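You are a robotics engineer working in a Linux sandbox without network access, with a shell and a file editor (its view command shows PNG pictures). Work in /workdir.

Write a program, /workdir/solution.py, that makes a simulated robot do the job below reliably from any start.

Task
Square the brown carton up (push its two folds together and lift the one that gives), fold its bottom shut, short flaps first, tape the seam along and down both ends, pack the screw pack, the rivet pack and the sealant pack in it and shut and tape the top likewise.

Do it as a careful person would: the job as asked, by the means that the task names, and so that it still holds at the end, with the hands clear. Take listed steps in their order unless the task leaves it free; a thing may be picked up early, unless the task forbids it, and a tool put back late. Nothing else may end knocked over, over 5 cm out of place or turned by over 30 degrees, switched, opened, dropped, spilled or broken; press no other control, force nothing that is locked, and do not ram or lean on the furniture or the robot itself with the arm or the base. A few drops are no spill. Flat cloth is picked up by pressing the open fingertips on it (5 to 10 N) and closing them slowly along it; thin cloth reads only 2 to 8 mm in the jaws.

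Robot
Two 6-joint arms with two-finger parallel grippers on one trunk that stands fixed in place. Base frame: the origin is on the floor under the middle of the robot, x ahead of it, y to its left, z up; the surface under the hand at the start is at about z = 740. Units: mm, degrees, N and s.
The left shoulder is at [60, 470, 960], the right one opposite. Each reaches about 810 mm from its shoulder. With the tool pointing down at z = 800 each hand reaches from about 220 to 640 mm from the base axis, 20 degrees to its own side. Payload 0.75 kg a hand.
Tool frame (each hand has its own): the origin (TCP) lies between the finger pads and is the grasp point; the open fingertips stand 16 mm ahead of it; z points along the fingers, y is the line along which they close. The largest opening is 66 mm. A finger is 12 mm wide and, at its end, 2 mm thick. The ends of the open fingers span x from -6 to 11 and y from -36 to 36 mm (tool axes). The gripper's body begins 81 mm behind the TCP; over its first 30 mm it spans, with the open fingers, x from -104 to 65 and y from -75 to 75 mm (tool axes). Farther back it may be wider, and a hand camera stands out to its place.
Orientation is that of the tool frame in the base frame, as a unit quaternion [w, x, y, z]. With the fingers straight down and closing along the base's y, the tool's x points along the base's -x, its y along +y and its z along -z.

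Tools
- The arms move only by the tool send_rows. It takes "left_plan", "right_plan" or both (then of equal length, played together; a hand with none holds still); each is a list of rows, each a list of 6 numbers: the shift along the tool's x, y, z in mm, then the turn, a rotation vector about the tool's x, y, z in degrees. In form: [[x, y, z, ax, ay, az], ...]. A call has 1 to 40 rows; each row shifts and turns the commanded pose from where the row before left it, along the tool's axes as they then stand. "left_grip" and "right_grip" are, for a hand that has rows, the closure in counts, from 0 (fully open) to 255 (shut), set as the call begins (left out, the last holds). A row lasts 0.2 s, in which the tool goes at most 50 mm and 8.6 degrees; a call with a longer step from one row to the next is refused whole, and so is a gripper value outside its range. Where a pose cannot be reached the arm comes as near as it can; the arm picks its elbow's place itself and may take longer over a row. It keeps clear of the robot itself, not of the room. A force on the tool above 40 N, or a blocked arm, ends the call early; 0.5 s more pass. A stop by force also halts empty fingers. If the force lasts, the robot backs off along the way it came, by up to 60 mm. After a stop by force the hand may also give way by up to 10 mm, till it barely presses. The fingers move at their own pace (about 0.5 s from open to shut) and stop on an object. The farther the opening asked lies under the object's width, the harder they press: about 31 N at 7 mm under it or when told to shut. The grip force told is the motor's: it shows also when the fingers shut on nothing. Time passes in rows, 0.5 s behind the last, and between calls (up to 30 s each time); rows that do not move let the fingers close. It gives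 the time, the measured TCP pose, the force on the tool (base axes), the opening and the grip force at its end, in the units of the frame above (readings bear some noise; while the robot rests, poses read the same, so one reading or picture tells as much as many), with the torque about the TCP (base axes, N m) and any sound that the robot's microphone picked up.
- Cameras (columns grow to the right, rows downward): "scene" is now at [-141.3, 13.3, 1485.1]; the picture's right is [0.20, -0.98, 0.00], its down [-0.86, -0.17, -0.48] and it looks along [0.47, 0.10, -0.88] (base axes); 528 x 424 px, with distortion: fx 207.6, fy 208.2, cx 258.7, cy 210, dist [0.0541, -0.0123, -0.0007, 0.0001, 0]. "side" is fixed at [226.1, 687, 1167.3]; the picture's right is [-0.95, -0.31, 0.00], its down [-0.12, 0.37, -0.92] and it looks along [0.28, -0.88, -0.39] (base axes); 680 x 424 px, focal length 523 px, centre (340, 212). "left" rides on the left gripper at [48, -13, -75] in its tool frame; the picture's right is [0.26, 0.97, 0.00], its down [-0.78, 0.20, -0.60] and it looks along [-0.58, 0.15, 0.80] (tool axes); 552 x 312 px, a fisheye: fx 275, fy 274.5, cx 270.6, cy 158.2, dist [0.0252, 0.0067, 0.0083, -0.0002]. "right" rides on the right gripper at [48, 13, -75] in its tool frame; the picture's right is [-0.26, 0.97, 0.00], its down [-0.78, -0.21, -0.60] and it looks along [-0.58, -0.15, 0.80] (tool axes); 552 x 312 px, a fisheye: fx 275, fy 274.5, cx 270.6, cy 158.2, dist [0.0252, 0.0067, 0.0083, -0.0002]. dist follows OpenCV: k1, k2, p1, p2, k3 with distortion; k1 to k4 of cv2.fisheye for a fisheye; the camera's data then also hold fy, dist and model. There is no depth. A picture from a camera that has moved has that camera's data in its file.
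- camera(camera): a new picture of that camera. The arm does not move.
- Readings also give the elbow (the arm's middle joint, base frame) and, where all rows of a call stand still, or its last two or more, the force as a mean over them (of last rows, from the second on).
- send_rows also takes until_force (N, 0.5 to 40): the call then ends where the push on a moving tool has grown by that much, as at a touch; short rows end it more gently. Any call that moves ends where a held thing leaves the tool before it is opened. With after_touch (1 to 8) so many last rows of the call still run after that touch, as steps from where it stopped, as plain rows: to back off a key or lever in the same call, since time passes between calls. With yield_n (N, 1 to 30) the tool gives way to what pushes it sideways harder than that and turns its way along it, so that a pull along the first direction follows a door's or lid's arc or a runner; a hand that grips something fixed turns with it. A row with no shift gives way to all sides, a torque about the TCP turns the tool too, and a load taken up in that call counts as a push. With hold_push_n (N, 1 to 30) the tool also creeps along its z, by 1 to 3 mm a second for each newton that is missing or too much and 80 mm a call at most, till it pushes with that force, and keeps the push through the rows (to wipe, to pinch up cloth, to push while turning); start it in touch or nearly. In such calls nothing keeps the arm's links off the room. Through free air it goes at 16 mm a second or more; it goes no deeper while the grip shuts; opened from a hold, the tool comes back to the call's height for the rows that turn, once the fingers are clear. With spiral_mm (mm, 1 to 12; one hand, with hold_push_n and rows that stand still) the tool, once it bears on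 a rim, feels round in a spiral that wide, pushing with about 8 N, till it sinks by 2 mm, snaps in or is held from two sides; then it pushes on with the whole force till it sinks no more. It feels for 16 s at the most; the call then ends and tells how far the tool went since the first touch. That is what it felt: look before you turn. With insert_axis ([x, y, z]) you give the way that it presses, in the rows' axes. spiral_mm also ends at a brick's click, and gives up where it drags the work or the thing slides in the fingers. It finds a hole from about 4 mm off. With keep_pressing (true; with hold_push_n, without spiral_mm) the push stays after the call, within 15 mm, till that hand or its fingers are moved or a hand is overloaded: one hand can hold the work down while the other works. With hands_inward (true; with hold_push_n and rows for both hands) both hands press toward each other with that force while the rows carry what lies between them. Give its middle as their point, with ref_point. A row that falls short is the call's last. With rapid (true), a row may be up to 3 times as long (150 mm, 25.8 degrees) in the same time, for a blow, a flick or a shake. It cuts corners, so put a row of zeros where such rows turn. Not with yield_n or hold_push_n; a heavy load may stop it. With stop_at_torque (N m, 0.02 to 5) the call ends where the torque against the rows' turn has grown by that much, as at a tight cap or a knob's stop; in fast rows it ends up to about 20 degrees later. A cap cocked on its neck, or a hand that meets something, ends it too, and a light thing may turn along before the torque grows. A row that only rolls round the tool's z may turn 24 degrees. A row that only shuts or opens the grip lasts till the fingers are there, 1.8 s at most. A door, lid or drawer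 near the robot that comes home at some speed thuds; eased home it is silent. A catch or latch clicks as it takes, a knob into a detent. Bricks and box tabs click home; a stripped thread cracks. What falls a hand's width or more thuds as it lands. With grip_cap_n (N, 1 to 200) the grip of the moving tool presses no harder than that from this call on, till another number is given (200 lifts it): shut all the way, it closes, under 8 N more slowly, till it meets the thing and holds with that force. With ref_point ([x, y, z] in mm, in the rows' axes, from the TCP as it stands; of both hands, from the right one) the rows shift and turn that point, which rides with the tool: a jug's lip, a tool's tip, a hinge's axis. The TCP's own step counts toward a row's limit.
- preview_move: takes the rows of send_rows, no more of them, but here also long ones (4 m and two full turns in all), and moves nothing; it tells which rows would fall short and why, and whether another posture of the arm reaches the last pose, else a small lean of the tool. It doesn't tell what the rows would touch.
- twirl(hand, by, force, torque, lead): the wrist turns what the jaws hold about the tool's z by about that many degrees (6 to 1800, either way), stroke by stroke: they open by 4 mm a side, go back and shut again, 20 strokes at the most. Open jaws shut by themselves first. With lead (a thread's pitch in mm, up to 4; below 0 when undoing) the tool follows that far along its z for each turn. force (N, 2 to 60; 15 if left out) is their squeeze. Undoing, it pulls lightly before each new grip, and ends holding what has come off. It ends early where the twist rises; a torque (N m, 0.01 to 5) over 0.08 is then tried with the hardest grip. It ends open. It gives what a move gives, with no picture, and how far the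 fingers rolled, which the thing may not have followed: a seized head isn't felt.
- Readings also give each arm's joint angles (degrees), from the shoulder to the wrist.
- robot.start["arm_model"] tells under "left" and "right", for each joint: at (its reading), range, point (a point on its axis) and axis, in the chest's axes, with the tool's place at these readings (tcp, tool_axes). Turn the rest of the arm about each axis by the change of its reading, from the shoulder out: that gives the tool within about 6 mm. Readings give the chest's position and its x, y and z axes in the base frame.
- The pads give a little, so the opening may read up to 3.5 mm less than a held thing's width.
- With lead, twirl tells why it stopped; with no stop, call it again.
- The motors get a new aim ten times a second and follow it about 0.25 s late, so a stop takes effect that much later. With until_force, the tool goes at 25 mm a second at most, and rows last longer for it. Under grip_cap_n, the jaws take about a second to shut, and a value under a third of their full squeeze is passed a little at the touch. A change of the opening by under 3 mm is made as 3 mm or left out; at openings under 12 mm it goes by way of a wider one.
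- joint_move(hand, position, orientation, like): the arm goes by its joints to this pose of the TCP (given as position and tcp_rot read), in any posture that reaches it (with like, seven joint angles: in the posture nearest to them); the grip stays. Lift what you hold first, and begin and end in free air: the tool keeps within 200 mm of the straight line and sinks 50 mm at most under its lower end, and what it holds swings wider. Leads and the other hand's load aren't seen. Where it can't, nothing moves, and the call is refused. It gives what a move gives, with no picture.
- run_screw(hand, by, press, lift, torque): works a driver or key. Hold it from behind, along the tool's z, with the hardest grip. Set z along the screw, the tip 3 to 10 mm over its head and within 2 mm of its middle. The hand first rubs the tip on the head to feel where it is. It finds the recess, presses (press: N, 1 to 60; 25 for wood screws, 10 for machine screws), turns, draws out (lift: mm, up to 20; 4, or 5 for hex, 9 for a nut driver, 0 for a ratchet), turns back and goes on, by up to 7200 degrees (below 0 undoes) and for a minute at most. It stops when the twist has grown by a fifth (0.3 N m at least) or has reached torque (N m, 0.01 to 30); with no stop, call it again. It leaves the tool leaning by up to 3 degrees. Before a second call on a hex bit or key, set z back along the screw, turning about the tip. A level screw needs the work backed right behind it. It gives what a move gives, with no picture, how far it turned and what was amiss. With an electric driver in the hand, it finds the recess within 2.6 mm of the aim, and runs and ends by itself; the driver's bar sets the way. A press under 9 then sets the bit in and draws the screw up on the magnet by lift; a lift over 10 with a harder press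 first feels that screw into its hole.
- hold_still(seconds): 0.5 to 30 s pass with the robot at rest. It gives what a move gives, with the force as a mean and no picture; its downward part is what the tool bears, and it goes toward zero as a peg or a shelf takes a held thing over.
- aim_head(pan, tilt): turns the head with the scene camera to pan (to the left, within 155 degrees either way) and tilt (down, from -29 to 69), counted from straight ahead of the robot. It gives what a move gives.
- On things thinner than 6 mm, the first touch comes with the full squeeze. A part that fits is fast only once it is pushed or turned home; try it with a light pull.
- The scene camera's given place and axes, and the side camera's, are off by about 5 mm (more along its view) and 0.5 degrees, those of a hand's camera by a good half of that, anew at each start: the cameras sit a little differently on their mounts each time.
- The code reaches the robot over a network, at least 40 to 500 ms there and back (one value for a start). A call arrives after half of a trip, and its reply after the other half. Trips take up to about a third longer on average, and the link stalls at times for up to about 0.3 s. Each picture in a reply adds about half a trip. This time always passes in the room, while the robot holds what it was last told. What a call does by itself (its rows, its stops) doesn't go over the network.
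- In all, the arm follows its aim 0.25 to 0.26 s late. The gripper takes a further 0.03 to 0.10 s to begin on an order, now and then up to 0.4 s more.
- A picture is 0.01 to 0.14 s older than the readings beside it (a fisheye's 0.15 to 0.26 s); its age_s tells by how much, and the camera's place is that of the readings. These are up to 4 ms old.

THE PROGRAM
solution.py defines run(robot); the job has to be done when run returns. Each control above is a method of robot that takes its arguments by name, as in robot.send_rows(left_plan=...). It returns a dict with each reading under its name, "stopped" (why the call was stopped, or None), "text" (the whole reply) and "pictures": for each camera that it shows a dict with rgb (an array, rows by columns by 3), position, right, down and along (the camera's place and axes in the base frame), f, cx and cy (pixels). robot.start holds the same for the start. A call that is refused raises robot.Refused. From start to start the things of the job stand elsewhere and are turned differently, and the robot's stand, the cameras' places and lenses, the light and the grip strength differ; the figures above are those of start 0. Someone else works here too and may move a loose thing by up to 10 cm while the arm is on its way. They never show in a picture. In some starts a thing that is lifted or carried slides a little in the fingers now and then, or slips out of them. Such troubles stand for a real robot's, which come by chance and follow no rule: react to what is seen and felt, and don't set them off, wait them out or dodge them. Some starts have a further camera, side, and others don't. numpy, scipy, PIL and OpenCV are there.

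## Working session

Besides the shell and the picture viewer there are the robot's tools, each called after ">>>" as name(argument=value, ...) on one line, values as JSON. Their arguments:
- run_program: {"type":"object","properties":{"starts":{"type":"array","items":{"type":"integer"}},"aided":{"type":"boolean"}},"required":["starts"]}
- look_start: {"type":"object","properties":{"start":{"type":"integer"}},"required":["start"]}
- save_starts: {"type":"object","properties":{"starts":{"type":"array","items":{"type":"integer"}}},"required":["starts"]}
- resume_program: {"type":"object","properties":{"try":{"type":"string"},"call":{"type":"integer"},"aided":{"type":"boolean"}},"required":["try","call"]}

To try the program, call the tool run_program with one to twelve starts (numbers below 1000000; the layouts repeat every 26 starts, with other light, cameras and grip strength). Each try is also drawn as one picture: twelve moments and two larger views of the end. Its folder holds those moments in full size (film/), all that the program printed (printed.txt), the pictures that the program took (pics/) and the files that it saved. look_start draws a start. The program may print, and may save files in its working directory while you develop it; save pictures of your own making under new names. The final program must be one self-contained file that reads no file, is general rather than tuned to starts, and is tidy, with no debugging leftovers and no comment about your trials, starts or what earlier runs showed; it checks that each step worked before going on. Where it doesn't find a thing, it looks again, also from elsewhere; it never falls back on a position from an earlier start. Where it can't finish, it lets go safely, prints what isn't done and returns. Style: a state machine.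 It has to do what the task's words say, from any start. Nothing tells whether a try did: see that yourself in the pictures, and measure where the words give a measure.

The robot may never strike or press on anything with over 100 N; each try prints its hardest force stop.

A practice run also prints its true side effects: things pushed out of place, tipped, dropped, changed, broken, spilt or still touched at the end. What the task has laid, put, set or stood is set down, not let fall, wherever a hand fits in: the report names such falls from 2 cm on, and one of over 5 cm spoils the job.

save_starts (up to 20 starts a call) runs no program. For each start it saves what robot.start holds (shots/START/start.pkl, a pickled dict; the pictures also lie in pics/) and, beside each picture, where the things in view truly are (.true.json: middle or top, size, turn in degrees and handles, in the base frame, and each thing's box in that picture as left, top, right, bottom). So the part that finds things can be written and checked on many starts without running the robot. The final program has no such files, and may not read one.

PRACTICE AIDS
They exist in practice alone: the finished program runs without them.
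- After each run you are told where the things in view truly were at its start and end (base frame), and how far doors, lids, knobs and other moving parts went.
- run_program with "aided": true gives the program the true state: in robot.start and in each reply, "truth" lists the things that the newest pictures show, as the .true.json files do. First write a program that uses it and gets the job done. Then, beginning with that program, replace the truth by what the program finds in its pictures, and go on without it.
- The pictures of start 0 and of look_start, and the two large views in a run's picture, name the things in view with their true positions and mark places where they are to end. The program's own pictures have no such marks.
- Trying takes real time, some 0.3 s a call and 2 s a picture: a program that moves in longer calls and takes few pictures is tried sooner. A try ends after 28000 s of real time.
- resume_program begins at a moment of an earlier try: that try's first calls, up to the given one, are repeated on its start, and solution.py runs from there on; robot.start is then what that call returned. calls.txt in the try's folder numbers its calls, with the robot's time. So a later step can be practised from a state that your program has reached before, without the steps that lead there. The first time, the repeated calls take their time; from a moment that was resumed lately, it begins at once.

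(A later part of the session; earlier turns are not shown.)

>>> run_program(starts=[272,273,274,275,276,277,278,279,280,281,282,283])

```text
start 272: the program ran to its end; ended at 1521 s after 577 calls; force stops 0; side effects: none; picture: runs/126_start272/film.png
truly, at the start (base frame, mm): brown carton middle [381.0, -161.0, 742.0], turned -107.0 degrees; screw pack middle [345.0, 113.0, 760.0], turned -9.0 degrees; brown carton inside top [339.0, -147.0, 828.0], turned -107.0 degrees; rivet pack middle [338.0, 214.0, 758.0], turned -89.0 degrees; sealant pack middle [489.0, 155.0, 757.0], turned -37.0 degrees; brown carton left bottom flap middle [306.0, -101.0, 749.0], turned to 0.0 degrees (shut 90.0, open 0.0); brown carton front bottom flap middle [292.0, -133.0, 742.0], turned to 0.0 degrees (shut 90.0, open 0.0); brown carton left wall middle [392.0, -127.0, 749.0], turned to 2.0 degrees (shut 90.0, open 0.0); brown carton back bottom flap middle [242.0, -295.0, 752.0], turned to 0.0 degrees (shut 90.0, open 0.0); brown carton back wall middle [332.0, -323.0, 752.0], turned to 178.0 degrees (shut 90.0, open 0.0); brown carton left top flap middle [478.0, -153.0, 749.0], turned to 0.0 degrees (shut 90.0, open 0.0); brown carton front top flap middle [471.0, -188.0, 742.0], turned to 0.0 degrees (shut 90.0, open 0.0); brown carton back top flap middle [421.0, -350.0, 752.0], turned to 0.0 degrees (shut 90.0, open 0.0)
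truly, at the end (base frame, mm): brown carton middle [479.0, -139.0, 792.0], turned -76.0 degrees; screw pack middle [423.0, -99.0, 767.0], turned 19.0 degrees; brown carton inside top [395.0, -161.0, 748.0], turned -76.0 degrees; rivet pack middle [442.0, -211.0, 765.0], turned -165.0 degrees; sealant pack middle [362.0, -169.0, 764.0], turned 15.0 degrees; brown carton right top flap middle [414.0, -240.0, 839.0], turned to 90.0 degrees (shut 90.0, open 0.0); red tape gun middle [424.0, -549.0, 769.0], turned 2.0 degrees; brown carton right wall middle [426.0, -282.0, 792.0], turned to 87.7 degrees (shut 90.0, open 0.0); brown carton back top flap middle [355.0, -178.0, 843.0], turned to 90.2 degrees (shut 90.0, open 0.0)
truly, parts that move: brown carton left bottom flap turns from 90 (shut) to 0 (open) degrees: 0 at the start, 0 to 108.2 on the way, 89.7 at the end; brown carton front bottom flap turns from 90 (shut) to 0 (open) degrees: 0 at the start, -1.1 to 90.3 on the way, 90 at the end; brown carton left wall turns from 90 (shut) to 0 (open) degrees: 2 at the start, 2 to 91 on the way, 87.7 at the end; brown carton back bottom flap turns from 90 (shut) to 0 (open) degrees: 0 at the start, -7.3 to 90.3 on the way, 90 at the end; brown carton back wall turns from 90 (shut) to 0 (open) degrees: 178 at the start, 89 to 178 on the way, 92.3 at the end; brown carton left top flap turns from 90 (shut) to 0 (open) degrees: 0 at the start, -0.1 to 108.4 on the way, 90 at the end; brown carton front top flap turns from 90 (shut) to 0 (open) degrees: 0 at the start, 0 to 90.3 on the way, 90.3 at the end; brown carton back top flap turns from 90 (shut) to 0 (open) degrees: 0 at the start, -1.1 to 90.3 on the way, 90.2 at the end
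fetch_gun: the tape gun has not come along

start 273: the program ran to its end; ended at 1079 s after 449 calls; force stops 0; side effects: none; picture: runs/126_start273/film.png
truly, at the start (base frame, mm): brown carton middle [387.0, -268.0, 742.0], turned -107.0 degrees; screw pack middle [306.0, -41.0, 760.0], turned -10.0 degrees; brown carton inside top [345.0, -254.0, 828.0], turned -107.0 degrees; rivet pack middle [342.0, 84.0, 758.0], turned -78.0 degrees; sealant pack middle [436.0, -50.0, 757.0], turned -83.0 degrees; brown carton left bottom flap middle [312.0, -207.0, 749.0], turned to 0.0 degrees (shut 90.0, open 0.0); brown carton front bottom flap middle [298.0, -240.0, 742.0], turned to 0.0 degrees (shut 90.0, open 0.0); brown carton left wall middle [398.0, -234.0, 749.0], turned to 2.0 degrees (shut 90.0, open 0.0); brown carton back wall middle [337.0, -430.0, 752.0], turned to 178.0 degrees (shut 90.0, open 0.0); brown carton back bottom flap middle [247.0, -402.0, 752.0], turned to 0.0 degrees (shut 90.0, open 0.0); brown carton back top flap middle [426.0, -458.0, 752.0], turned to 0.0 degrees (shut 90.0, open 0.0); brown carton front top flap middle [477.0, -296.0, 742.0], turned to 0.0 degrees (shut 90.0, open 0.0); brown carton left top flap middle [484.0, -261.0, 749.0], turned to 0.0 degrees (shut 90.0, open 0.0); carton leaflet middle [713.0, -215.0, 873.0], turned -89.0 degrees; red tape gun middle [434.0, -649.0, 769.0], turned -3.0 degrees
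truly, at the end (base frame, mm): brown carton middle [477.0, -136.0, 792.0], turned -77.0 degrees; screw pack middle [421.0, -93.0, 767.0], turned 19.0 degrees; brown carton inside top [392.0, -156.0, 748.0], turned -77.0 degrees; rivet pack middle [441.0, -208.0, 765.0], turned -166.0 degrees; sealant pack middle [362.0, -161.0, 764.0], turned -167.0 degrees; brown carton right top flap middle [409.0, -236.0, 839.0], turned to 90.0 degrees (shut 90.0, open 0.0); brown carton right wall middle [420.0, -278.0, 792.0], turned to 87.7 degrees (shut 90.0, open 0.0)
truly, parts that move: brown carton left bottom flap turns from 90 (shut) to 0 (open) degrees: 0 at the start, 0 to 109.7 on the way, 89.7 at the end; brown carton front bottom flap turns from 90 (shut) to 0 (open) degrees: 0 at the start, -1 to 90.3 on the way, 90 at the end; brown carton left wall turns from 90 (shut) to 0 (open) degrees: 2 at the start, 2 to 90.2 on the way, 87.7 at the end; brown carton back wall turns from 90 (shut) to 0 (open) degrees: 178 at the start, 89.8 to 178 on the way, 92.3 at the end; brown carton back bottom flap turns from 90 (shut) to 0 (open) degrees: 0 at the start, -7.9 to 90.3 on the way, 90 at the end; brown carton back top flap turns from 90 (shut) to 0 (open) degrees: 0 at the start, -1.6 to 90.3 on the way, 90.2 at the end; brown carton front top flap turns from 90 (shut) to 0 (open) degrees: 0 at the start, -0.6 to 90.3 on the way, 90.3 at the end; brown carton left top flap turns from 90 (shut) to 0 (open) degrees: 0 at the start, -0.2 to 109 on the way, 90 at the end

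start 274: the program ran to its end; ended at 1007 s after 444 calls; force stops 0; side effects: none; picture: runs/126_start274/film.png
truly, at the start (base frame, mm): brown carton middle [397.0, -245.0, 742.0], turned -20.0 degrees; screw pack middle [359.0, -44.0, 760.0], turned -115.0 degrees; brown carton inside top [382.0, -287.0, 828.0], turned -20.0 degrees; rivet pack middle [349.0, 72.0, 758.0], turned -84.0 degrees; sealant pack middle [522.0, -12.0, 757.0], turned 46.0 degrees; brown carton left top flap middle [395.0, -148.0, 749.0], turned to 0.0 degrees (shut 90.0, open 0.0); brown carton front top flap middle [429.0, -157.0, 742.0], turned to 0.0 degrees (shut 90.0, open 0.0); brown carton left bottom flap middle [334.0, -318.0, 749.0], turned to 0.0 degrees (shut 90.0, open 0.0); brown carton front bottom flap middle [365.0, -333.0, 742.0], turned to 0.0 degrees (shut 90.0, open 0.0); brown carton left wall middle [364.0, -233.0, 749.0], turned to 2.0 degrees (shut 90.0, open 0.0); brown carton back bottom flap middle [525.0, -391.0, 752.0], turned to 0.0 degrees (shut 90.0, open 0.0); brown carton back top flap middle [589.0, -215.0, 752.0], turned to 0.0 degrees (shut 90.0, open 0.0); brown carton back wall middle [557.0, -303.0, 752.0], turned to 178.0 degrees (shut 90.0, open 0.0); brown carton right bottom flap middle [559.0, -400.0, 745.0], turned to -0.0 degrees (shut 90.0, open 0.0); red tape gun middle [426.0, -662.0, 769.0], turned 4.0 degrees
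truly, at the end (base frame, mm): brown carton middle [482.0, -135.0, 792.0], turned -76.0 degrees; screw pack middle [427.0, -104.0, 767.0], turned -158.0 degrees; brown carton inside top [398.0, -156.0, 748.0], turned -76.0 degrees; rivet pack middle [444.0, -209.0, 765.0], turned -165.0 degrees; sealant pack middle [368.0, -171.0, 764.0], turned 15.0 degrees; brown carton right top flap middle [416.0, -236.0, 839.0], turned to 90.0 degrees (shut 90.0, open 0.0); brown carton right wall middle [428.0, -277.0, 792.0], turned to 87.7 degrees (shut 90.0, open 0.0)
truly, parts that move: brown carton left top flap turns from 90 (shut) to 0 (open) degrees: 0 at the start, -0.2 to 107.9 on the way, 90 at the end; brown carton front top flap turns from 90 (shut) to 0 (open) degrees: 0 at the start, -1.8 to 90.3 on the way, 90.3 at the end; brown carton left bottom flap turns from 90 (shut) to 0 (open) degrees: 0 at the start, 0 to 104.7 on the way, 89.7 at the end; brown carton front bottom flap turns from 90 (shut) to 0 (open) degrees: 0 at the start, -1.5 to 90.3 on the way, 90 at the end; brown carton left wall turns from 90 (shut) to 0 (open) degrees: 2 at the start, 2 to 90.8 on the way, 87.7 at the end; brown carton back bottom flap turns from 90 (shut) to 0 (open) degrees: 0 at the start, -8.7 to 90.3 on the way, 90 at the end; brown carton back top flap turns from 90 (shut) to 0 (open) degrees: 0 at the start, -1.3 to 90.3 on the way, 90.2 at the end; brown carton back wall turns from 90 (shut) to 0 (open) degrees: 178 at the start, 89.3 to 178 on the way, 92.3 at the end

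start 275: the program ran to its end; ended at 1288 s after 530 calls; force stops 0; side effects: none; picture: runs/126_start275/film.png
truly, at the start (base frame, mm): brown carton middle [453.0, -125.0, 742.0], turned -67.0 degrees; screw pack middle [315.0, 122.0, 760.0], turned -13.0 degrees; brown carton inside top [412.0, -142.0, 828.0], turned -67.0 degrees; rivet pack middle [477.0, 241.0, 758.0], turned -86.0 degrees; sealant pack middle [491.0, 161.0, 757.0], turned -95.0 degrees; brown carton left bottom flap middle [356.0, -127.0, 749.0], turned to 0.0 degrees (shut 90.0, open 0.0); brown carton front bottom flap middle [366.0, -161.0, 742.0], turned to 0.0 degrees (shut 90.0, open 0.0); brown carton left wall middle [439.0, -92.0, 749.0], turned to 2.0 degrees (shut 90.0, open 0.0); brown carton back bottom flap middle [431.0, -318.0, 752.0], turned to 0.0 degrees (shut 90.0, open 0.0); brown carton left top flap middle [522.0, -58.0, 749.0], turned to 0.0 degrees (shut 90.0, open 0.0); brown carton back wall middle [518.0, -282.0, 752.0], turned to 178.0 degrees (shut 90.0, open 0.0); brown carton front top flap middle [539.0, -89.0, 742.0], turned to 0.0 degrees (shut 90.0, open 0.0); brown carton back top flap middle [605.0, -246.0, 752.0], turned to 0.0 degrees (shut 90.0, open 0.0)
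truly, at the end (base frame, mm): brown carton middle [481.0, -138.0, 792.0], turned -76.0 degrees; screw pack middle [422.0, -96.0, 767.0], turned 20.0 degrees; brown carton inside top [397.0, -159.0, 748.0], turned -76.0 degrees; rivet pack middle [443.0, -211.0, 765.0], turned -165.0 degrees; sealant pack middle [363.0, -167.0, 764.0], turned 15.0 degrees; brown carton right top flap middle [415.0, -239.0, 839.0], turned to 90.0 degrees (shut 90.0, open 0.0); brown carton right wall middle [428.0, -280.0, 792.0], turned to 87.8 degrees (shut 90.0, open 0.0); red tape gun middle [495.0, -538.0, 769.0], turned -16.0 degrees; brown carton back top flap middle [356.0, -176.0, 843.0], turned to 90.2 degrees (shut 90.0, open 0.0)
truly, parts that move: brown carton left bottom flap turns from 90 (shut) to 0 (open) degrees: 0 at the start, 0 to 107.8 on the way, 89.7 at the end; brown carton front bottom flap turns from 90 (shut) to 0 (open) degrees: 0 at the start, -0.9 to 90.3 on the way, 90 at the end; brown carton left wall turns from 90 (shut) to 0 (open) degrees: 2 at the start, 2 to 90.7 on the way, 87.8 at the end; brown carton back bottom flap turns from 90 (shut) to 0 (open) degrees: 0 at the start, -8.9 to 90.3 on the way, 90 at the end; brown carton left top flap turns from 90 (shut) to 0 (open) degrees: 0 at the start, -0.3 to 102 on the way, 90 at the end; brown carton back wall turns from 90 (shut) to 0 (open) degrees: 178 at the start, 89.3 to 178 on the way, 92.2 at the end; brown carton front top flap turns from 90 (shut) to 0 (open) degrees: 0 at the start, -0.8 to 90.3 on the way, 90.3 at the end; brown carton back top flap turns from 90 (shut) to 0 (open) degrees: 0 at the start, -1 to 90.3 on the way, 90.2 at the end
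tape_right_end: an arm was stopped on its way
retrieve_gun: the right hand cannot get to [ 569. -480.  836.]

start 276: the program ran to its end; ended at 988 s after 436 calls; force stops 0; side effects: none; picture: runs/126_start276/film.png
truly, at the start (base frame, mm): brown carton middle [436.0, -211.0, 742.0], turned -94.0 degrees; screw pack middle [320.0, 26.0, 760.0], turned -114.0 degrees; brown carton inside top [392.0, -208.0, 828.0], turned -94.0 degrees; rivet pack middle [347.0, 119.0, 758.0], turned -107.0 degrees; sealant pack middle [514.0, 20.0, 757.0], turned -34.0 degrees; brown carton back wall middle [425.0, -381.0, 752.0], turned to 178.0 degrees (shut 90.0, open 0.0); brown carton back bottom flap middle [331.0, -374.0, 752.0], turned to 0.0 degrees (shut 90.0, open 0.0); brown carton back top flap middle [519.0, -387.0, 752.0], turned to 0.0 degrees (shut 90.0, open 0.0); brown carton left wall middle [438.0, -176.0, 749.0], turned to 2.0 degrees (shut 90.0, open 0.0); brown carton front bottom flap middle [343.0, -205.0, 742.0], turned to 0.0 degrees (shut 90.0, open 0.0); brown carton front top flap middle [530.0, -217.0, 742.0], turned to 0.0 degrees (shut 90.0, open 0.0); brown carton left bottom flap middle [349.0, -170.0, 749.0], turned to 0.0 degrees (shut 90.0, open 0.0); brown carton left top flap middle [528.0, -182.0, 749.0], turned to 0.0 degrees (shut 90.0, open 0.0); red tape gun middle [390.0, -624.0, 769.0], turned 7.0 degrees; carton leaflet middle [747.0, -149.0, 873.0], turned -98.0 degrees
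truly, at the end (base frame, mm): brown carton middle [480.0, -134.0, 792.0], turned -76.0 degrees; screw pack middle [421.0, -95.0, 767.0], turned 17.0 degrees; brown carton inside top [396.0, -155.0, 748.0], turned -76.0 degrees; rivet pack middle [442.0, -206.0, 765.0], turned -165.0 degrees; sealant pack middle [363.0, -163.0, 764.0], turned 14.0 degrees; brown carton right top flap middle [414.0, -234.0, 839.0], turned to 90.0 degrees (shut 90.0, open 0.0); brown carton right wall middle [426.0, -276.0, 792.0], turned to 87.8 degrees (shut 90.0, open 0.0); red tape gun middle [391.0, -629.0, 769.0], turned 8.0 degrees; brown carton back top flap middle [355.0, -171.0, 843.0], turned to 90.2 degrees (shut 90.0, open 0.0)
truly, parts that move: brown carton back wall turns from 90 (shut) to 0 (open) degrees: 178 at the start, 89.9 to 178 on the way, 92.2 at the end; brown carton back bottom flap turns from 90 (shut) to 0 (open) degrees: 0 at the start, -8.4 to 90.3 on the way, 90 at the end; brown carton back top flap turns from 90 (shut) to 0 (open) degrees: 0 at the start, -2.7 to 90.3 on the way, 90.2 at the end; brown carton left wall turns from 90 (shut) to 0 (open) degrees: 2 at the start, 2 to 90.1 on the way, 87.8 at the end; brown carton front bottom flap turns from 90 (shut) to 0 (open) degrees: 0 at the start, -1.2 to 90.3 on the way, 90 at the end; brown carton front top flap turns from 90 (shut) to 0 (open) degrees: 0 at the start, 0 to 90.3 on the way, 90.3 at the end; brown carton left bottom flap turns from 90 (shut) to 0 (open) degrees: 0 at the start, 0 to 102.7 on the way, 89.7 at the end; brown carton left top flap turns from 90 (shut) to 0 (open) degrees: 0 at the start, -0.2 to 106.8 on the way, 90 at the end
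clear_bench: the sealant pack is no longer where it was

start 277: the program ran to its end; ended at 1123 s after 457 calls; force stops 0; side effects: none; picture: runs/126_start277/film.png
truly, at the start (base frame, mm): brown carton middle [495.0, -259.0, 742.0], turned -110.0 degrees; screw pack middle [351.0, -55.0, 760.0], turned 163.0 degrees; brown carton inside top [453.0, -244.0, 828.0], turned -110.0 degrees; rivet pack middle [416.0, 86.0, 758.0], turned -93.0 degrees; sealant pack middle [526.0, -26.0, 757.0], turned 164.0 degrees; brown carton back bottom flap middle [348.0, -387.0, 752.0], turned to 0.0 degrees (shut 90.0, open 0.0); brown carton right bottom flap middle [340.0, -421.0, 745.0], turned to -0.0 degrees (shut 90.0, open 0.0); brown carton back wall middle [436.0, -419.0, 752.0], turned to 178.0 degrees (shut 90.0, open 0.0); brown carton front bottom flap middle [406.0, -227.0, 742.0], turned to 0.0 degrees (shut 90.0, open 0.0); brown carton left bottom flap middle [422.0, -195.0, 749.0], turned to 0.0 degrees (shut 90.0, open 0.0); brown carton left wall middle [507.0, -226.0, 749.0], turned to 2.0 degrees (shut 90.0, open 0.0); brown carton back top flap middle [524.0, -451.0, 752.0], turned to 0.0 degrees (shut 90.0, open 0.0); brown carton front top flap middle [583.0, -292.0, 742.0], turned to 0.0 degrees (shut 90.0, open 0.0); brown carton left top flap middle [591.0, -257.0, 749.0], turned to 0.0 degrees (shut 90.0, open 0.0); red tape gun middle [465.0, -690.0, 769.0], turned 4.0 degrees
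truly, at the end (base frame, mm): brown carton middle [493.0, -134.0, 792.0], turned -77.0 degrees; screw pack middle [436.0, -96.0, 767.0], turned 14.0 degrees; brown carton inside top [408.0, -154.0, 748.0], turned -77.0 degrees; rivet pack middle [456.0, -207.0, 765.0], turned -165.0 degrees; sealant pack middle [374.0, -158.0, 764.0], turned -167.0 degrees; brown carton right top flap middle [425.0, -234.0, 839.0], turned to 90.0 degrees (shut 90.0, open 0.0); brown carton right wall middle [437.0, -276.0, 792.0], turned to 87.7 degrees (shut 90.0, open 0.0); brown carton back top flap middle [367.0, -170.0, 843.0], turned to 90.2 degrees (shut 90.0, open 0.0)
truly, parts that move: brown carton back bottom flap turns from 90 (shut) to 0 (open) degrees: 0 at the start, -8.9 to 90.3 on the way, 90 at the end; brown carton right bottom flap turns from 90 (shut) to 0 (open) degrees: -0 at the start, -0 to 106.1 on the way, 89.7 at the end; brown carton back wall turns from 90 (shut) to 0 (open) degrees: 178 at the start, 89.5 to 178 on the way, 92.3 at the end; brown carton front bottom flap turns from 90 (shut) to 0 (open) degrees: 0 at the start, -0.4 to 90.3 on the way, 90 at the end; brown carton left bottom flap turns from 90 (shut) to 0 (open) degrees: 0 at the start, 0 to 107.9 on the way, 89.7 at the end; brown carton left wall turns from 90 (shut) to 0 (open) degrees: 2 at the start, 2 to 90.5 on the way, 87.7 at the end; brown carton back top flap turns from 90 (shut) to 0 (open) degrees: 0 at the start, -4 to 90.3 on the way, 90.2 at the end; brown carton front top flap turns from 90 (shut) to 0 (open) degrees: 0 at the start, 0 to 90.3 on the way, 90.3 at the end

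start 278: the program ran to its end; ended at 963 s after 433 calls; force stops 0; side effects: none; picture: runs/126_start278/film.png
truly, at the start (base frame, mm): brown carton middle [449.0, -107.0, 742.0], turned -71.0 degrees; screw pack middle [339.0, 102.0, 760.0], turned 69.0 degrees; brown carton inside top [407.0, -122.0, 828.0], turned -71.0 degrees; rivet pack middle [458.0, 218.0, 758.0], turned -76.0 degrees; sealant pack middle [596.0, 115.0, 757.0], turned -71.0 degrees; brown carton left bottom flap middle [353.0, -104.0, 749.0], turned to 0.0 degrees (shut 90.0, open 0.0); brown carton front bottom flap middle [361.0, -138.0, 742.0], turned to 0.0 degrees (shut 90.0, open 0.0); brown carton left wall middle [438.0, -74.0, 749.0], turned to 2.0 degrees (shut 90.0, open 0.0); brown carton back bottom flap middle [417.0, -299.0, 752.0], turned to 0.0 degrees (shut 90.0, open 0.0); brown carton left top flap middle [523.0, -44.0, 749.0], turned to 0.0 degrees (shut 90.0, open 0.0); brown carton back wall middle [506.0, -267.0, 752.0], turned to 178.0 degrees (shut 90.0, open 0.0); brown carton front top flap middle [538.0, -76.0, 742.0], turned to 0.0 degrees (shut 90.0, open 0.0); brown carton back top flap middle [594.0, -236.0, 752.0], turned to 0.0 degrees (shut 90.0, open 0.0)
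truly, at the end (base frame, mm): brown carton middle [481.0, -132.0, 792.0], turned -74.0 degrees; screw pack middle [427.0, -95.0, 767.0], turned -160.0 degrees; brown carton inside top [397.0, -156.0, 748.0], turned -74.0 degrees; rivet pack middle [449.0, -203.0, 765.0], turned -164.0 degrees; sealant pack middle [368.0, -170.0, 764.0], turned 16.0 degrees; brown carton right top flap middle [418.0, -235.0, 839.0], turned to 90.0 degrees (shut 90.0, open 0.0); red tape gun middle [470.0, -520.0, 769.0], turned -1.0 degrees; brown carton right wall middle [431.0, -276.0, 792.0], turned to 87.8 degrees (shut 90.0, open 0.0); brown carton back top flap middle [357.0, -174.0, 843.0], turned to 90.2 degrees (shut 90.0, open 0.0)
truly, parts that move: brown carton left bottom flap turns from 90 (shut) to 0 (open) degrees: 0 at the start, 0 to 113.1 on the way, 89.7 at the end; brown carton front bottom flap turns from 90 (shut) to 0 (open) degrees: 0 at the start, -0.8 to 90.3 on the way, 90 at the end; brown carton left wall turns from 90 (shut) to 0 (open) degrees: 2 at the start, 2 to 90.4 on the way, 87.8 at the end; brown carton back bottom flap turns from 90 (shut) to 0 (open) degrees: 0 at the start, -8.1 to 90.3 on the way, 90 at the end; brown carton left top flap turns from 90 (shut) to 0 (open) degrees: 0 at the start, -0.2 to 113.6 on the way, 90 at the end; brown carton back wall turns from 90 (shut) to 0 (open) degrees: 178 at the start, 89.6 to 178 on the way, 92.2 at the end; brown carton front top flap turns from 90 (shut) to 0 (open) degrees: 0 at the start, 0 to 90.3 on the way, 90.3 at the end; brown carton back top flap turns from 90 (shut) to 0 (open) degrees: 0 at the start, -1.2 to 90.3 on the way, 90.2 at the end

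start 279: the program ran to its end; ended at 1067 s after 456 calls; force stops 0; side effects: none; picture: runs/126_start279/film.png
truly, at the start (base frame, mm): brown carton middle [513.0, -264.0, 742.0], turned -76.0 degrees; screw pack middle [304.0, -59.0, 760.0], turned -160.0 degrees; brown carton inside top [470.0, -275.0, 828.0], turned -76.0 degrees; rivet pack middle [415.0, 69.0, 758.0], turned -105.0 degrees; sealant pack middle [519.0, -39.0, 757.0], turned 173.0 degrees; brown carton back bottom flap middle [463.0, -451.0, 752.0], turned to 0.0 degrees (shut 90.0, open 0.0); brown carton right bottom flap middle [475.0, -485.0, 745.0], turned to -0.0 degrees (shut 90.0, open 0.0); brown carton back wall middle [554.0, -429.0, 752.0], turned to 178.0 degrees (shut 90.0, open 0.0); brown carton front bottom flap middle [422.0, -286.0, 742.0], turned to 0.0 degrees (shut 90.0, open 0.0); brown carton left bottom flap middle [418.0, -251.0, 749.0], turned to 0.0 degrees (shut 90.0, open 0.0); brown carton right wall middle [563.0, -463.0, 745.0], turned to 2.0 degrees (shut 90.0, open 0.0); brown carton left wall middle [505.0, -230.0, 749.0], turned to 2.0 degrees (shut 90.0, open 0.0); brown carton back top flap middle [645.0, -406.0, 752.0], turned to 0.0 degrees (shut 90.0, open 0.0); brown carton front top flap middle [605.0, -242.0, 742.0], turned to 0.0 degrees (shut 90.0, open 0.0); brown carton left top flap middle [592.0, -208.0, 749.0], turned to 0.0 degrees (shut 90.0, open 0.0); red tape gun middle [378.0, -654.0, 769.0], turned -9.0 degrees
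truly, at the end (base frame, mm): brown carton middle [481.0, -135.0, 792.0], turned -77.0 degrees; screw pack middle [423.0, -94.0, 767.0], turned -161.0 degrees; brown carton inside top [396.0, -154.0, 748.0], turned -77.0 degrees; rivet pack middle [445.0, -204.0, 765.0], turned -165.0 degrees; sealant pack middle [363.0, -165.0, 764.0], turned 13.0 degrees; brown carton right top flap middle [413.0, -234.0, 839.0], turned to 90.0 degrees (shut 90.0, open 0.0); brown carton right wall middle [424.0, -276.0, 792.0], turned to 87.8 degrees (shut 90.0, open 0.0); brown carton back top flap middle [355.0, -170.0, 843.0], turned to 90.2 degrees (shut 90.0, open 0.0)
truly, parts that move: brown carton back bottom flap turns from 90 (shut) to 0 (open) degrees: 0 at the start, -8.6 to 90.3 on the way, 90 at the end; brown carton right bottom flap turns from 90 (shut) to 0 (open) degrees: -0 at the start, -1.2 to 108.5 on the way, 89.7 at the end; brown carton back wall turns from 90 (shut) to 0 (open) degrees: 178 at the start, 87.9 to 178 on the way, 92.2 at the end; brown carton front bottom flap turns from 90 (shut) to 0 (open) degrees: 0 at the start, 0 to 90.3 on the way, 90 at the end; brown carton left bottom flap turns from 90 (shut) to 0 (open) degrees: 0 at the start, 0 to 102.9 on the way, 89.7 at the end; brown carton right wall turns from 90 (shut) to 0 (open) degrees: 2 at the start, 2 to 92.1 on the way, 87.8 at the end; brown carton left wall turns from 90 (shut) to 0 (open) degrees: 2 at the start, 2 to 92.1 on the way, 87.8 at the end; brown carton back top flap turns from 90 (shut) to 0 (open) degrees: 0 at the start, -1.2 to 90.3 on the way, 90.2 at the end

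start 280: the program ran to its end; ended at 958 s after 436 calls; force stops 0; side effects: none; picture: runs/126_start280/film.png
truly, at the start (base frame, mm): brown carton middle [403.0, -225.0, 742.0], turned -104.0 degrees; screw pack middle [308.0, 17.0, 760.0], turned 162.0 degrees; brown carton inside top [359.0, -215.0, 828.0], turned -104.0 degrees; rivet pack middle [362.0, 123.0, 758.0], turned -94.0 degrees; sealant pack middle [499.0, 42.0, 757.0], turned 33.0 degrees; brown carton left bottom flap middle [324.0, -170.0, 749.0], turned to 0.0 degrees (shut 90.0, open 0.0); brown carton back wall middle [362.0, -390.0, 752.0], turned to 178.0 degrees (shut 90.0, open 0.0); brown carton back bottom flap middle [271.0, -368.0, 752.0], turned to 0.0 degrees (shut 90.0, open 0.0); brown carton left wall middle [411.0, -191.0, 749.0], turned to 2.0 degrees (shut 90.0, open 0.0); brown carton front bottom flap middle [311.0, -203.0, 742.0], turned to 0.0 degrees (shut 90.0, open 0.0); brown carton back top flap middle [453.0, -413.0, 752.0], turned to 0.0 degrees (shut 90.0, open 0.0); brown carton front top flap middle [494.0, -248.0, 742.0], turned to 0.0 degrees (shut 90.0, open 0.0); brown carton left top flap middle [498.0, -213.0, 749.0], turned to 0.0 degrees (shut 90.0, open 0.0); red tape gun middle [394.0, -617.0, 769.0], turned 12.0 degrees; carton leaflet middle [704.0, -226.0, 873.0], turned -87.0 degrees
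truly, at the end (base frame, mm): brown carton middle [478.0, -140.0, 792.0], turned -78.0 degrees; screw pack middle [425.0, -97.0, 767.0], turned -162.0 degrees; brown carton inside top [393.0, -159.0, 748.0], turned -78.0 degrees; rivet pack middle [441.0, -210.0, 765.0], turned -166.0 degrees; sealant pack middle [362.0, -163.0, 764.0], turned -167.0 degrees; brown carton right top flap middle [409.0, -239.0, 839.0], turned to 90.0 degrees (shut 90.0, open 0.0); brown carton right wall middle [420.0, -281.0, 792.0], turned to 87.7 degrees (shut 90.0, open 0.0); red tape gun middle [395.0, -622.0, 769.0], turned 11.0 degrees; brown carton back top flap middle [352.0, -174.0, 843.0], turned to 90.2 degrees (shut 90.0, open 0.0)
truly, parts that move: brown carton left bottom flap turns from 90 (shut) to 0 (open) degrees: 0 at the start, 0 to 107.5 on the way, 89.7 at the end; brown carton back wall turns from 90 (shut) to 0 (open) degrees: 178 at the start, 89.1 to 178 on the way, 92.3 at the end; brown carton back bottom flap turns from 90 (shut) to 0 (open) degrees: 0 at the start, -8.8 to 90.3 on the way, 90 at the end; brown carton left wall turns from 90 (shut) to 0 (open) degrees: 2 at the start, 2 to 90.8 on the way, 87.7 at the end; brown carton front bottom flap turns from 90 (shut) to 0 (open) degrees: 0 at the start, -0.8 to 90.3 on the way, 90 at the end; brown carton back top flap turns from 90 (shut) to 0 (open) degrees: 0 at the start, -1.2 to 90.3 on the way, 90.2 at the end; brown carton front top flap turns from 90 (shut) to 0 (open) degrees: 0 at the start, -3.3 to 90.3 on the way, 90.3 at the end; brown carton left top flap turns from 90 (shut) to 0 (open) degrees: 0 at the start, -0.3 to 108.2 on the way, 90 at the end

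start 281: the program ran to its end; ended at 990 s after 440 calls; force stops 0; side effects: none; picture: runs/126_start281/film.png
truly, at the start (base frame, mm): brown carton middle [468.0, -131.0, 742.0], turned -100.0 degrees; screw pack middle [380.0, 103.0, 760.0], turned -5.0 degrees; brown carton inside top [424.0, -123.0, 828.0], turned -100.0 degrees; rivet pack middle [458.0, 229.0, 758.0], turned -88.0 degrees; sealant pack middle [559.0, 137.0, 757.0], turned 1.0 degrees; brown carton front bottom flap middle [375.0, -115.0, 742.0], turned to 0.0 degrees (shut 90.0, open 0.0); brown carton back bottom flap middle [346.0, -282.0, 752.0], turned to 0.0 degrees (shut 90.0, open 0.0); brown carton left bottom flap middle [385.0, -81.0, 749.0], turned to 0.0 degrees (shut 90.0, open 0.0); brown carton right bottom flap middle [343.0, -317.0, 745.0], turned to -0.0 degrees (shut 90.0, open 0.0); brown carton back wall middle [438.0, -298.0, 752.0], turned to 178.0 degrees (shut 90.0, open 0.0); brown carton left wall middle [474.0, -97.0, 749.0], turned to 2.0 degrees (shut 90.0, open 0.0); brown carton left top flap middle [562.0, -112.0, 749.0], turned to 0.0 degrees (shut 90.0, open 0.0); brown carton front top flap middle [560.0, -147.0, 742.0], turned to 0.0 degrees (shut 90.0, open 0.0); brown carton back top flap middle [531.0, -315.0, 752.0], turned to 0.0 degrees (shut 90.0, open 0.0)
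truly, at the end (base frame, mm): brown carton middle [486.0, -131.0, 792.0], turned -76.0 degrees; screw pack middle [422.0, -98.0, 767.0], turned 16.0 degrees; brown carton inside top [401.0, -152.0, 748.0], turned -76.0 degrees; rivet pack middle [446.0, -205.0, 765.0], turned -165.0 degrees; sealant pack middle [367.0, -165.0, 764.0], turned 14.0 degrees; brown carton right top flap middle [419.0, -232.0, 839.0], turned to 90.0 degrees (shut 90.0, open 0.0); red tape gun middle [498.0, -519.0, 769.0], turned 6.0 degrees; brown carton right wall middle [431.0, -273.0, 792.0], turned to 87.8 degrees (shut 90.0, open 0.0); brown carton back top flap middle [360.0, -169.0, 843.0], turned to 90.2 degrees (shut 90.0, open 0.0)
truly, parts that move: brown carton front bottom flap turns from 90 (shut) to 0 (open) degrees: 0 at the start, 0 to 90.3 on the way, 90 at the end; brown carton back bottom flap turns from 90 (shut) to 0 (open) degrees: 0 at the start, -8.4 to 90.3 on the way, 90 at the end; brown carton left bottom flap turns from 90 (shut) to 0 (open) degrees: 0 at the start, 0 to 111.5 on the way, 89.7 at the end; brown carton right bottom flap turns from 90 (shut) to 0 (open) degrees: -0 at the start, -0.5 to 106.7 on the way, 89.7 at the end; brown carton back wall turns from 90 (shut) to 0 (open) degrees: 178 at the start, 89.9 to 178 on the way, 92.2 at the end; brown carton left wall turns from 90 (shut) to 0 (open) degrees: 2 at the start, 2 to 90.1 on the way, 87.8 at the end; brown carton left top flap turns from 90 (shut) to 0 (open) degrees: 0 at the start, -0.3 to 110.2 on the way, 90 at the end; brown carton front top flap turns from 90 (shut) to 0 (open) degrees: 0 at the start, -0.3 to 90.3 on the way, 90.3 at the end

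start 282: the program ran to its end; ended at 934 s after 428 calls; force stops 0; side effects: none; picture: runs/126_start282/film.png
truly, at the start (base frame, mm): brown carton middle [337.0, -125.0, 742.0], turned -68.0 degrees; screw pack middle [326.0, 148.0, 760.0], turned -61.0 degrees; brown carton inside top [295.0, -142.0, 828.0], turned -68.0 degrees; rivet pack middle [425.0, 275.0, 758.0], turned -95.0 degrees; sealant pack middle [475.0, 166.0, 757.0], turned -85.0 degrees; brown carton left wall middle [324.0, -93.0, 749.0], turned to 2.0 degrees (shut 90.0, open 0.0); brown carton left bottom flap middle [240.0, -126.0, 749.0], turned to 0.0 degrees (shut 90.0, open 0.0); brown carton left top flap middle [407.0, -60.0, 749.0], turned to 0.0 degrees (shut 90.0, open 0.0); brown carton front bottom flap middle [249.0, -160.0, 742.0], turned to 0.0 degrees (shut 90.0, open 0.0); brown carton front top flap middle [424.0, -91.0, 742.0], turned to 0.0 degrees (shut 90.0, open 0.0); brown carton back wall middle [399.0, -283.0, 752.0], turned to 178.0 degrees (shut 90.0, open 0.0); brown carton back bottom flap middle [312.0, -318.0, 752.0], turned to 0.0 degrees (shut 90.0, open 0.0); brown carton back top flap middle [486.0, -249.0, 752.0], turned to 0.0 degrees (shut 90.0, open 0.0)
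truly, at the end (base frame, mm): brown carton middle [489.0, -135.0, 792.0], turned -76.0 degrees; screw pack middle [430.0, -100.0, 767.0], turned 17.0 degrees; brown carton inside top [405.0, -156.0, 748.0], turned -76.0 degrees; rivet pack middle [453.0, -202.0, 765.0], turned -164.0 degrees; sealant pack middle [373.0, -173.0, 764.0], turned 15.0 degrees; red tape gun middle [410.0, -469.0, 769.0], turned -12.0 degrees; brown carton right top flap middle [423.0, -236.0, 839.0], turned to 90.0 degrees (shut 90.0, open 0.0); brown carton right wall middle [435.0, -277.0, 792.0], turned to 87.8 degrees (shut 90.0, open 0.0)
truly, parts that move: brown carton left wall turns from 90 (shut) to 0 (open) degrees: 2 at the start, 2 to 90.2 on the way, 87.8 at the end; brown carton left bottom flap turns from 90 (shut) to 0 (open) degrees: 0 at the start, 0 to 112.4 on the way, 89.7 at the end; brown carton left top flap turns from 90 (shut) to 0 (open) degrees: 0 at the start, -0.2 to 112 on the way, 90 at the end; brown carton front bottom flap turns from 90 (shut) to 0 (open) degrees: 0 at the start, -0.4 to 90.3 on the way, 90 at the end; brown carton front top flap turns from 90 (shut) to 0 (open) degrees: 0 at the start, 0 to 90.3 on the way, 90.3 at the end; brown carton back wall turns from 90 (shut) to 0 (open) degrees: 178 at the start, 89.7 to 178 on the way, 92.2 at the end; brown carton back bottom flap turns from 90 (shut) to 0 (open) degrees: 0 at the start, -8.3 to 90.3 on the way, 90 at the end; brown carton back top flap turns from 90 (shut) to 0 (open) degrees: 0 at the start, -0.3 to 90.3 on the way, 90.2 at the end
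clear_bench: the screw pack is no longer where it was

start 283: the program ran to its end; ended at 956 s after 438 calls; force stops 0; side effects: none; picture: runs/126_start283/film.png
truly, at the start (base frame, mm): brown carton middle [426.0, -145.0, 742.0], turned -90.0 degrees; screw pack middle [327.0, 110.0, 760.0], turned -103.0 degrees; brown carton inside top [382.0, -145.0, 828.0], turned -90.0 degrees; rivet pack middle [467.0, 156.0, 758.0], turned -95.0 degrees; sealant pack middle [556.0, 111.0, 757.0], turned -10.0 degrees; brown carton left bottom flap middle [336.0, -110.0, 749.0], turned to 0.0 degrees (shut 90.0, open 0.0); brown carton front bottom flap middle [333.0, -145.0, 742.0], turned to 0.0 degrees (shut 90.0, open 0.0); brown carton left wall middle [426.0, -110.0, 749.0], turned to 2.0 degrees (shut 90.0, open 0.0); brown carton back bottom flap middle [334.0, -315.0, 752.0], turned to 0.0 degrees (shut 90.0, open 0.0); brown carton back wall middle [427.0, -315.0, 752.0], turned to 178.0 degrees (shut 90.0, open 0.0); brown carton left top flap middle [516.0, -109.0, 749.0], turned to 0.0 degrees (shut 90.0, open 0.0); brown carton front top flap middle [520.0, -144.0, 742.0], turned to 0.0 degrees (shut 90.0, open 0.0); brown carton back top flap middle [521.0, -314.0, 752.0], turned to 0.0 degrees (shut 90.0, open 0.0)
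truly, at the end (base frame, mm): brown carton middle [490.0, -142.0, 792.0], turned -77.0 degrees; screw pack middle [437.0, -105.0, 767.0], turned -163.0 degrees; brown carton inside top [405.0, -162.0, 748.0], turned -77.0 degrees; rivet pack middle [458.0, -213.0, 765.0], turned -165.0 degrees; sealant pack middle [376.0, -173.0, 764.0], turned 14.0 degrees; brown carton right top flap middle [423.0, -242.0, 839.0], turned to 90.0 degrees (shut 90.0, open 0.0); red tape gun middle [439.0, -571.0, 769.0], turned 17.0 degrees; brown carton right wall middle [434.0, -284.0, 792.0], turned to 87.8 degrees (shut 90.0, open 0.0); brown carton back top flap middle [364.0, -179.0, 843.0], turned to 90.2 degrees (shut 90.0, open 0.0)
truly, parts that move: brown carton left bottom flap turns from 90 (shut) to 0 (open) degrees: 0 at the start, 0 to 108.7 on the way, 89.7 at the end; brown carton front bottom flap turns from 90 (shut) to 0 (open) degrees: 0 at the start, -1.3 to 90.3 on the way, 90 at the end; brown carton left wall turns from 90 (shut) to 0 (open) degrees: 2 at the start, 2 to 90.9 on the way, 87.8 at the end; brown carton back bottom flap turns from 90 (shut) to 0 (open) degrees: 0 at the start, -8.8 to 90.3 on the way, 90 at the end; brown carton back wall turns from 90 (shut) to 0 (open) degrees: 178 at the start, 89.1 to 178 on the way, 92.2 at the end; brown carton left top flap turns from 90 (shut) to 0 (open) degrees: 0 at the start, -0.3 to 110.5 on the way, 90 at the end; brown carton front top flap turns from 90 (shut) to 0 (open) degrees: 0 at the start, -0.4 to 90.3 on the way, 90.3 at the end; brown carton back top flap turns from 90 (shut) to 0 (open) degrees: 0 at the start, -2.7 to 90.3 on the way, 90.2 at the end
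```

```bash
cd /workdir; cat exp/tapes.py; python3 exp/tapes.py 126; for s in 272 275; do echo == $s; grep -av "send_rows *$\|camera *$\|hold_still *$\|aim_head *$" runs/126_start$s/calls.txt | head -8 | cut -c1-200; cat runs/126_start$s/printed.txt; done; ls runs/126_start275
```

```text
# the pictures of both end walls after each taping, from clean runs
import sys,glob,json,cv2,numpy as np
rows=[]
for d in sorted(glob.glob(f'/workdir/runs/{sys.argv[1]}_*')):
    T=[]
    for f in sorted(glob.glob(d+'/pics/*_left.json')+glob.glob(d+'/pics/*_right.json')):
        n=int(f.split('/')[-1][:3]); 
        if n>200 and 'left' in f:
            r=min((g for g in glob.glob(d+'/pics/*_right.png') if int(g.split('/')[-1][:3])>n),default=None)
            T+=[f[:-4]+'png',r]
    T=[cv2.resize(cv2.imread(f)[:230,110:440],None,fx=.5,fy=.5,interpolation=cv2.INTER_AREA) for f in T[-4:] if f]
    if len(T)==4:
        cv2.putText(T[0],d[-3:],(2,14),0,.5,(0,255,255),1); rows.append(np.hstack(T))
rows+=[rows[0]*0]*(len(rows)%2)
cv2.imwrite('/workdir/v/a.png',np.vstack([np.hstack(rows[k:k+2]) for k in range(0,len(rows),2)]))
== 272
fetch_gun: the tape gun has not come along
== 275
tape_right_end: an arm was stopped on its way
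retrieve_gun: the right hand cannot get to [ 569. -480.  836.]
calls.txt
film
film.png
pics
printed.txt
solution.py
```

View /workdir/v/a.png

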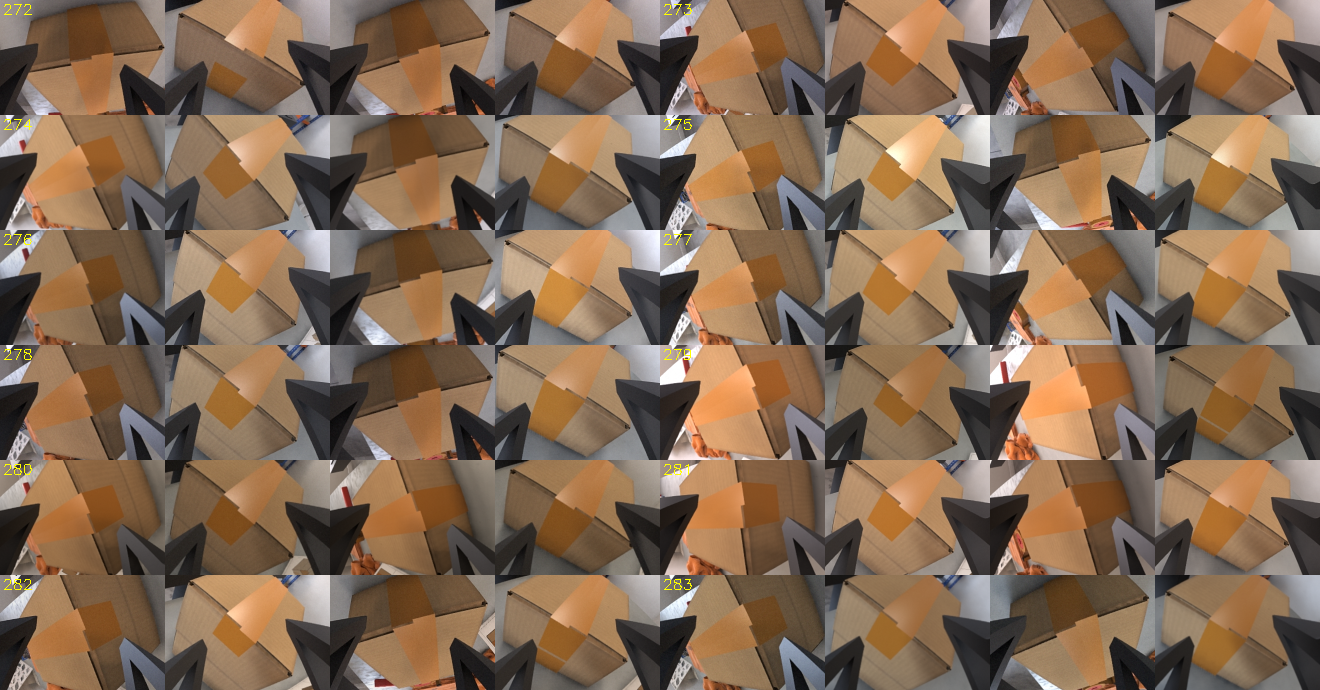

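```bash
cd /workdir && python3 - <<'X'
import glob,cv2,numpy as np
d='runs/126_start272'; T=[]
for f in sorted(glob.glob(d+'/pics/*_left.png')):
    n=int(f.split('/')[-1][:3])
    if n>200: T+=[f,min(g for g in glob.glob(d+'/pics/*_right.png') if int(g.split('/')[-1][:3])>n)]
print([t.split('/')[-1] for t in T])
top=np.hstack([cv2.resize(cv2.imread(f)[:230,110:440],(220,153)) for f in T[:6]])
rows=[top]
for s in (272,275):
    S=sorted(glob.glob(f'runs/126_start{s}/pics/*_scene.png')); print(s,[f.split('/')[-1][:3] for f in S])
cv2.imwrite('v/a.png',top)
X
```

```text
['312_left.png', '318_right.png', '497_left.png', '501_right.png', '538_left.png', '542_right.png', '615_left.png', '619_right.png']
272 ['000', '007', '008', '061', '062', '063', '064', '087', '088', '089', '113', '114', '115', '137', '138', '139', '159', '160', '161', '162', '163', '164', '170', '171', '176', '177', '182', '183', '196', '206', '213', '218', '228', '231', '249', '250', '308', '309', '320', '326', '332', '334', '335', '336', '337', '350', '357', '362', '363', '364', '377', '384', '389', '390', '404', '411', '416', '421', '422', '438', '439', '493', '494', '503', '511', '512', '533', '534', '535', '544', '552', '553', '611', '612', '621']
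275 ['000', '007', '008', '058', '059', '060', '061', '084', '085', '086', '108', '109', '110', '131', '132', '133', '134', '135', '136', '142', '143', '149', '150', '163', '173', '180', '185', '195', '198', '217', '218', '251', '275', '297', '298', '319', '321', '322', '323', '331', '332', '381', '382', '391', '397', '403', '408', '409', '410', '411', '424', '431', '436', '437', '438', '451', '458', '463', '464', '478', '485', '490', '495', '496', '512', '513', '564', '565', '574']
```

View /workdir/v/a.png

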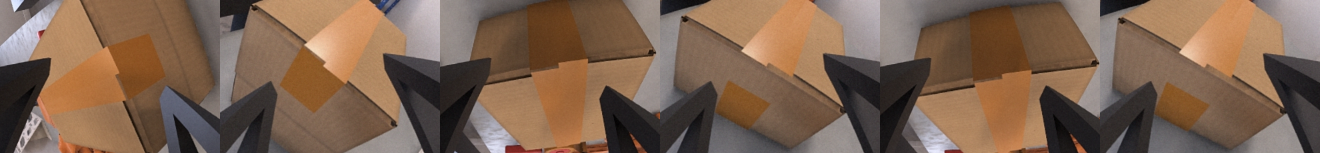

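```bash
cd /workdir && python3 - <<'X'
import glob,cv2,numpy as np
def im(s,n):
    i=cv2.resize(cv2.imread(f'runs/126_start{s}/pics/{n}_scene.png')[110:300,160:440],None,fx=1.2,fy=1.2,interpolation=cv2.INTER_CUBIC); cv2.putText(i,f'{s}/{n}',(4,16),0,.55,(0,255,255),1); return i
cv2.imwrite('v/a.png',np.vstack([np.hstack([im(275,n) for n in (218,251,275,297)]),np.hstack([im(275,319),im(275,574),im(272,533),im(272,621)])]))
X
```

```text
(no output)
```

View /workdir/v/a.png

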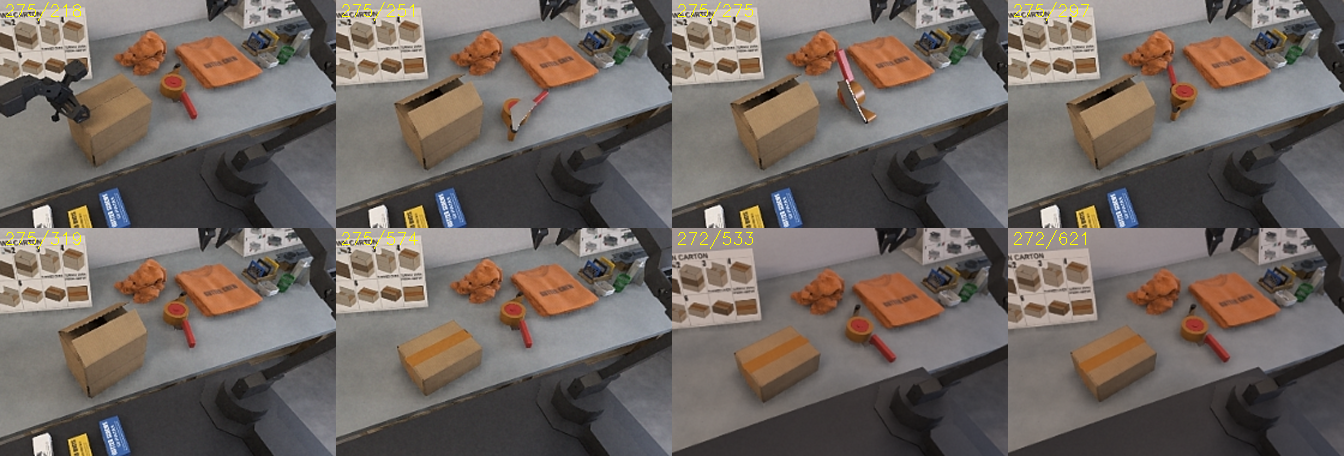

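```bash
cd /workdir && cmp solution.py runs/126_start283/solution.py && echo same; grep -n "#" solution.py | grep -v "# -----" | cut -c1-190; echo; grep -n "print(\|open(\|pickle\|truth\|imwrite\|import " solution.py | cut -c1-170; grep -n -i "trial\|\bstart [0-9]\|earlier run\|practice\|debug\|TODO" solution.py
```

```text
same
152:GENTLY, HARDEST = 18, 200                           # caps on the grip's force
155:STIFFNESS = vec(1.4, 4.2, 3.5, 1.15, 2.6, 0.5)      # N m for each degree that a joint gives way
156:FRICTION = vec(0.25, 0.7, 0.55, 0.25, 0.3, 0.4)     # degrees by which a joint trails its command
233:            q[5] = np.clip(roll, -172.5, 172.5) if abs(roll) < 190 else q[5]    # the last joint may stop a little short
458:BENCH, TABLE = 740.0, 833.0             # heights of the work bench and of the robot's own table
460:END, SIDE, RIM = 121.8, 86.8, 46.8      # from the carton's middle to its end walls, long walls and short flaps' creases
465:GUN_RESTS = [Pose(height * Z, turn(Y, -pitch) @ turn(X, roll))      # the ways in which the gun can lie, the first on its side plate
912:# Frames of the carton have x along the seam to the right, y away from the robot and z up; `top` lies amid its upper opening.
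913:# The left hand works the left short flap and the near long one, the right hand the other two.
916:ROLLER, ROLLER_RADIUS = vec(141.5, -51, 0), 12.5      # these points are in the tape gun's frame
919:PAD_TWIST = 3.5                                       # degrees of the gun's twist that prise the fingers apart by 1 mm
1055:FAR_CORNER = vec(294, 137, 8)                       # in the flat carton's frame

6:import collections
7:import contextlib
8:import functools
9:import itertools
10:import re
12:import numpy as np
13:import cv2
14:from scipy.optimize import least_squares, minimize
15:from scipy.spatial.transform import Rotation
1288:                print(f"{state.__name__}: {trouble}")
1297:        print("Not done:", ", ".join([*undone, *[f"packing the {name}" for name in self.unpacked], "shutting and taping its top"]))
1780:            print(f"Not done: tape is not seen down both ends of the {'top' if self.seams else 'bottom'} seam")
```

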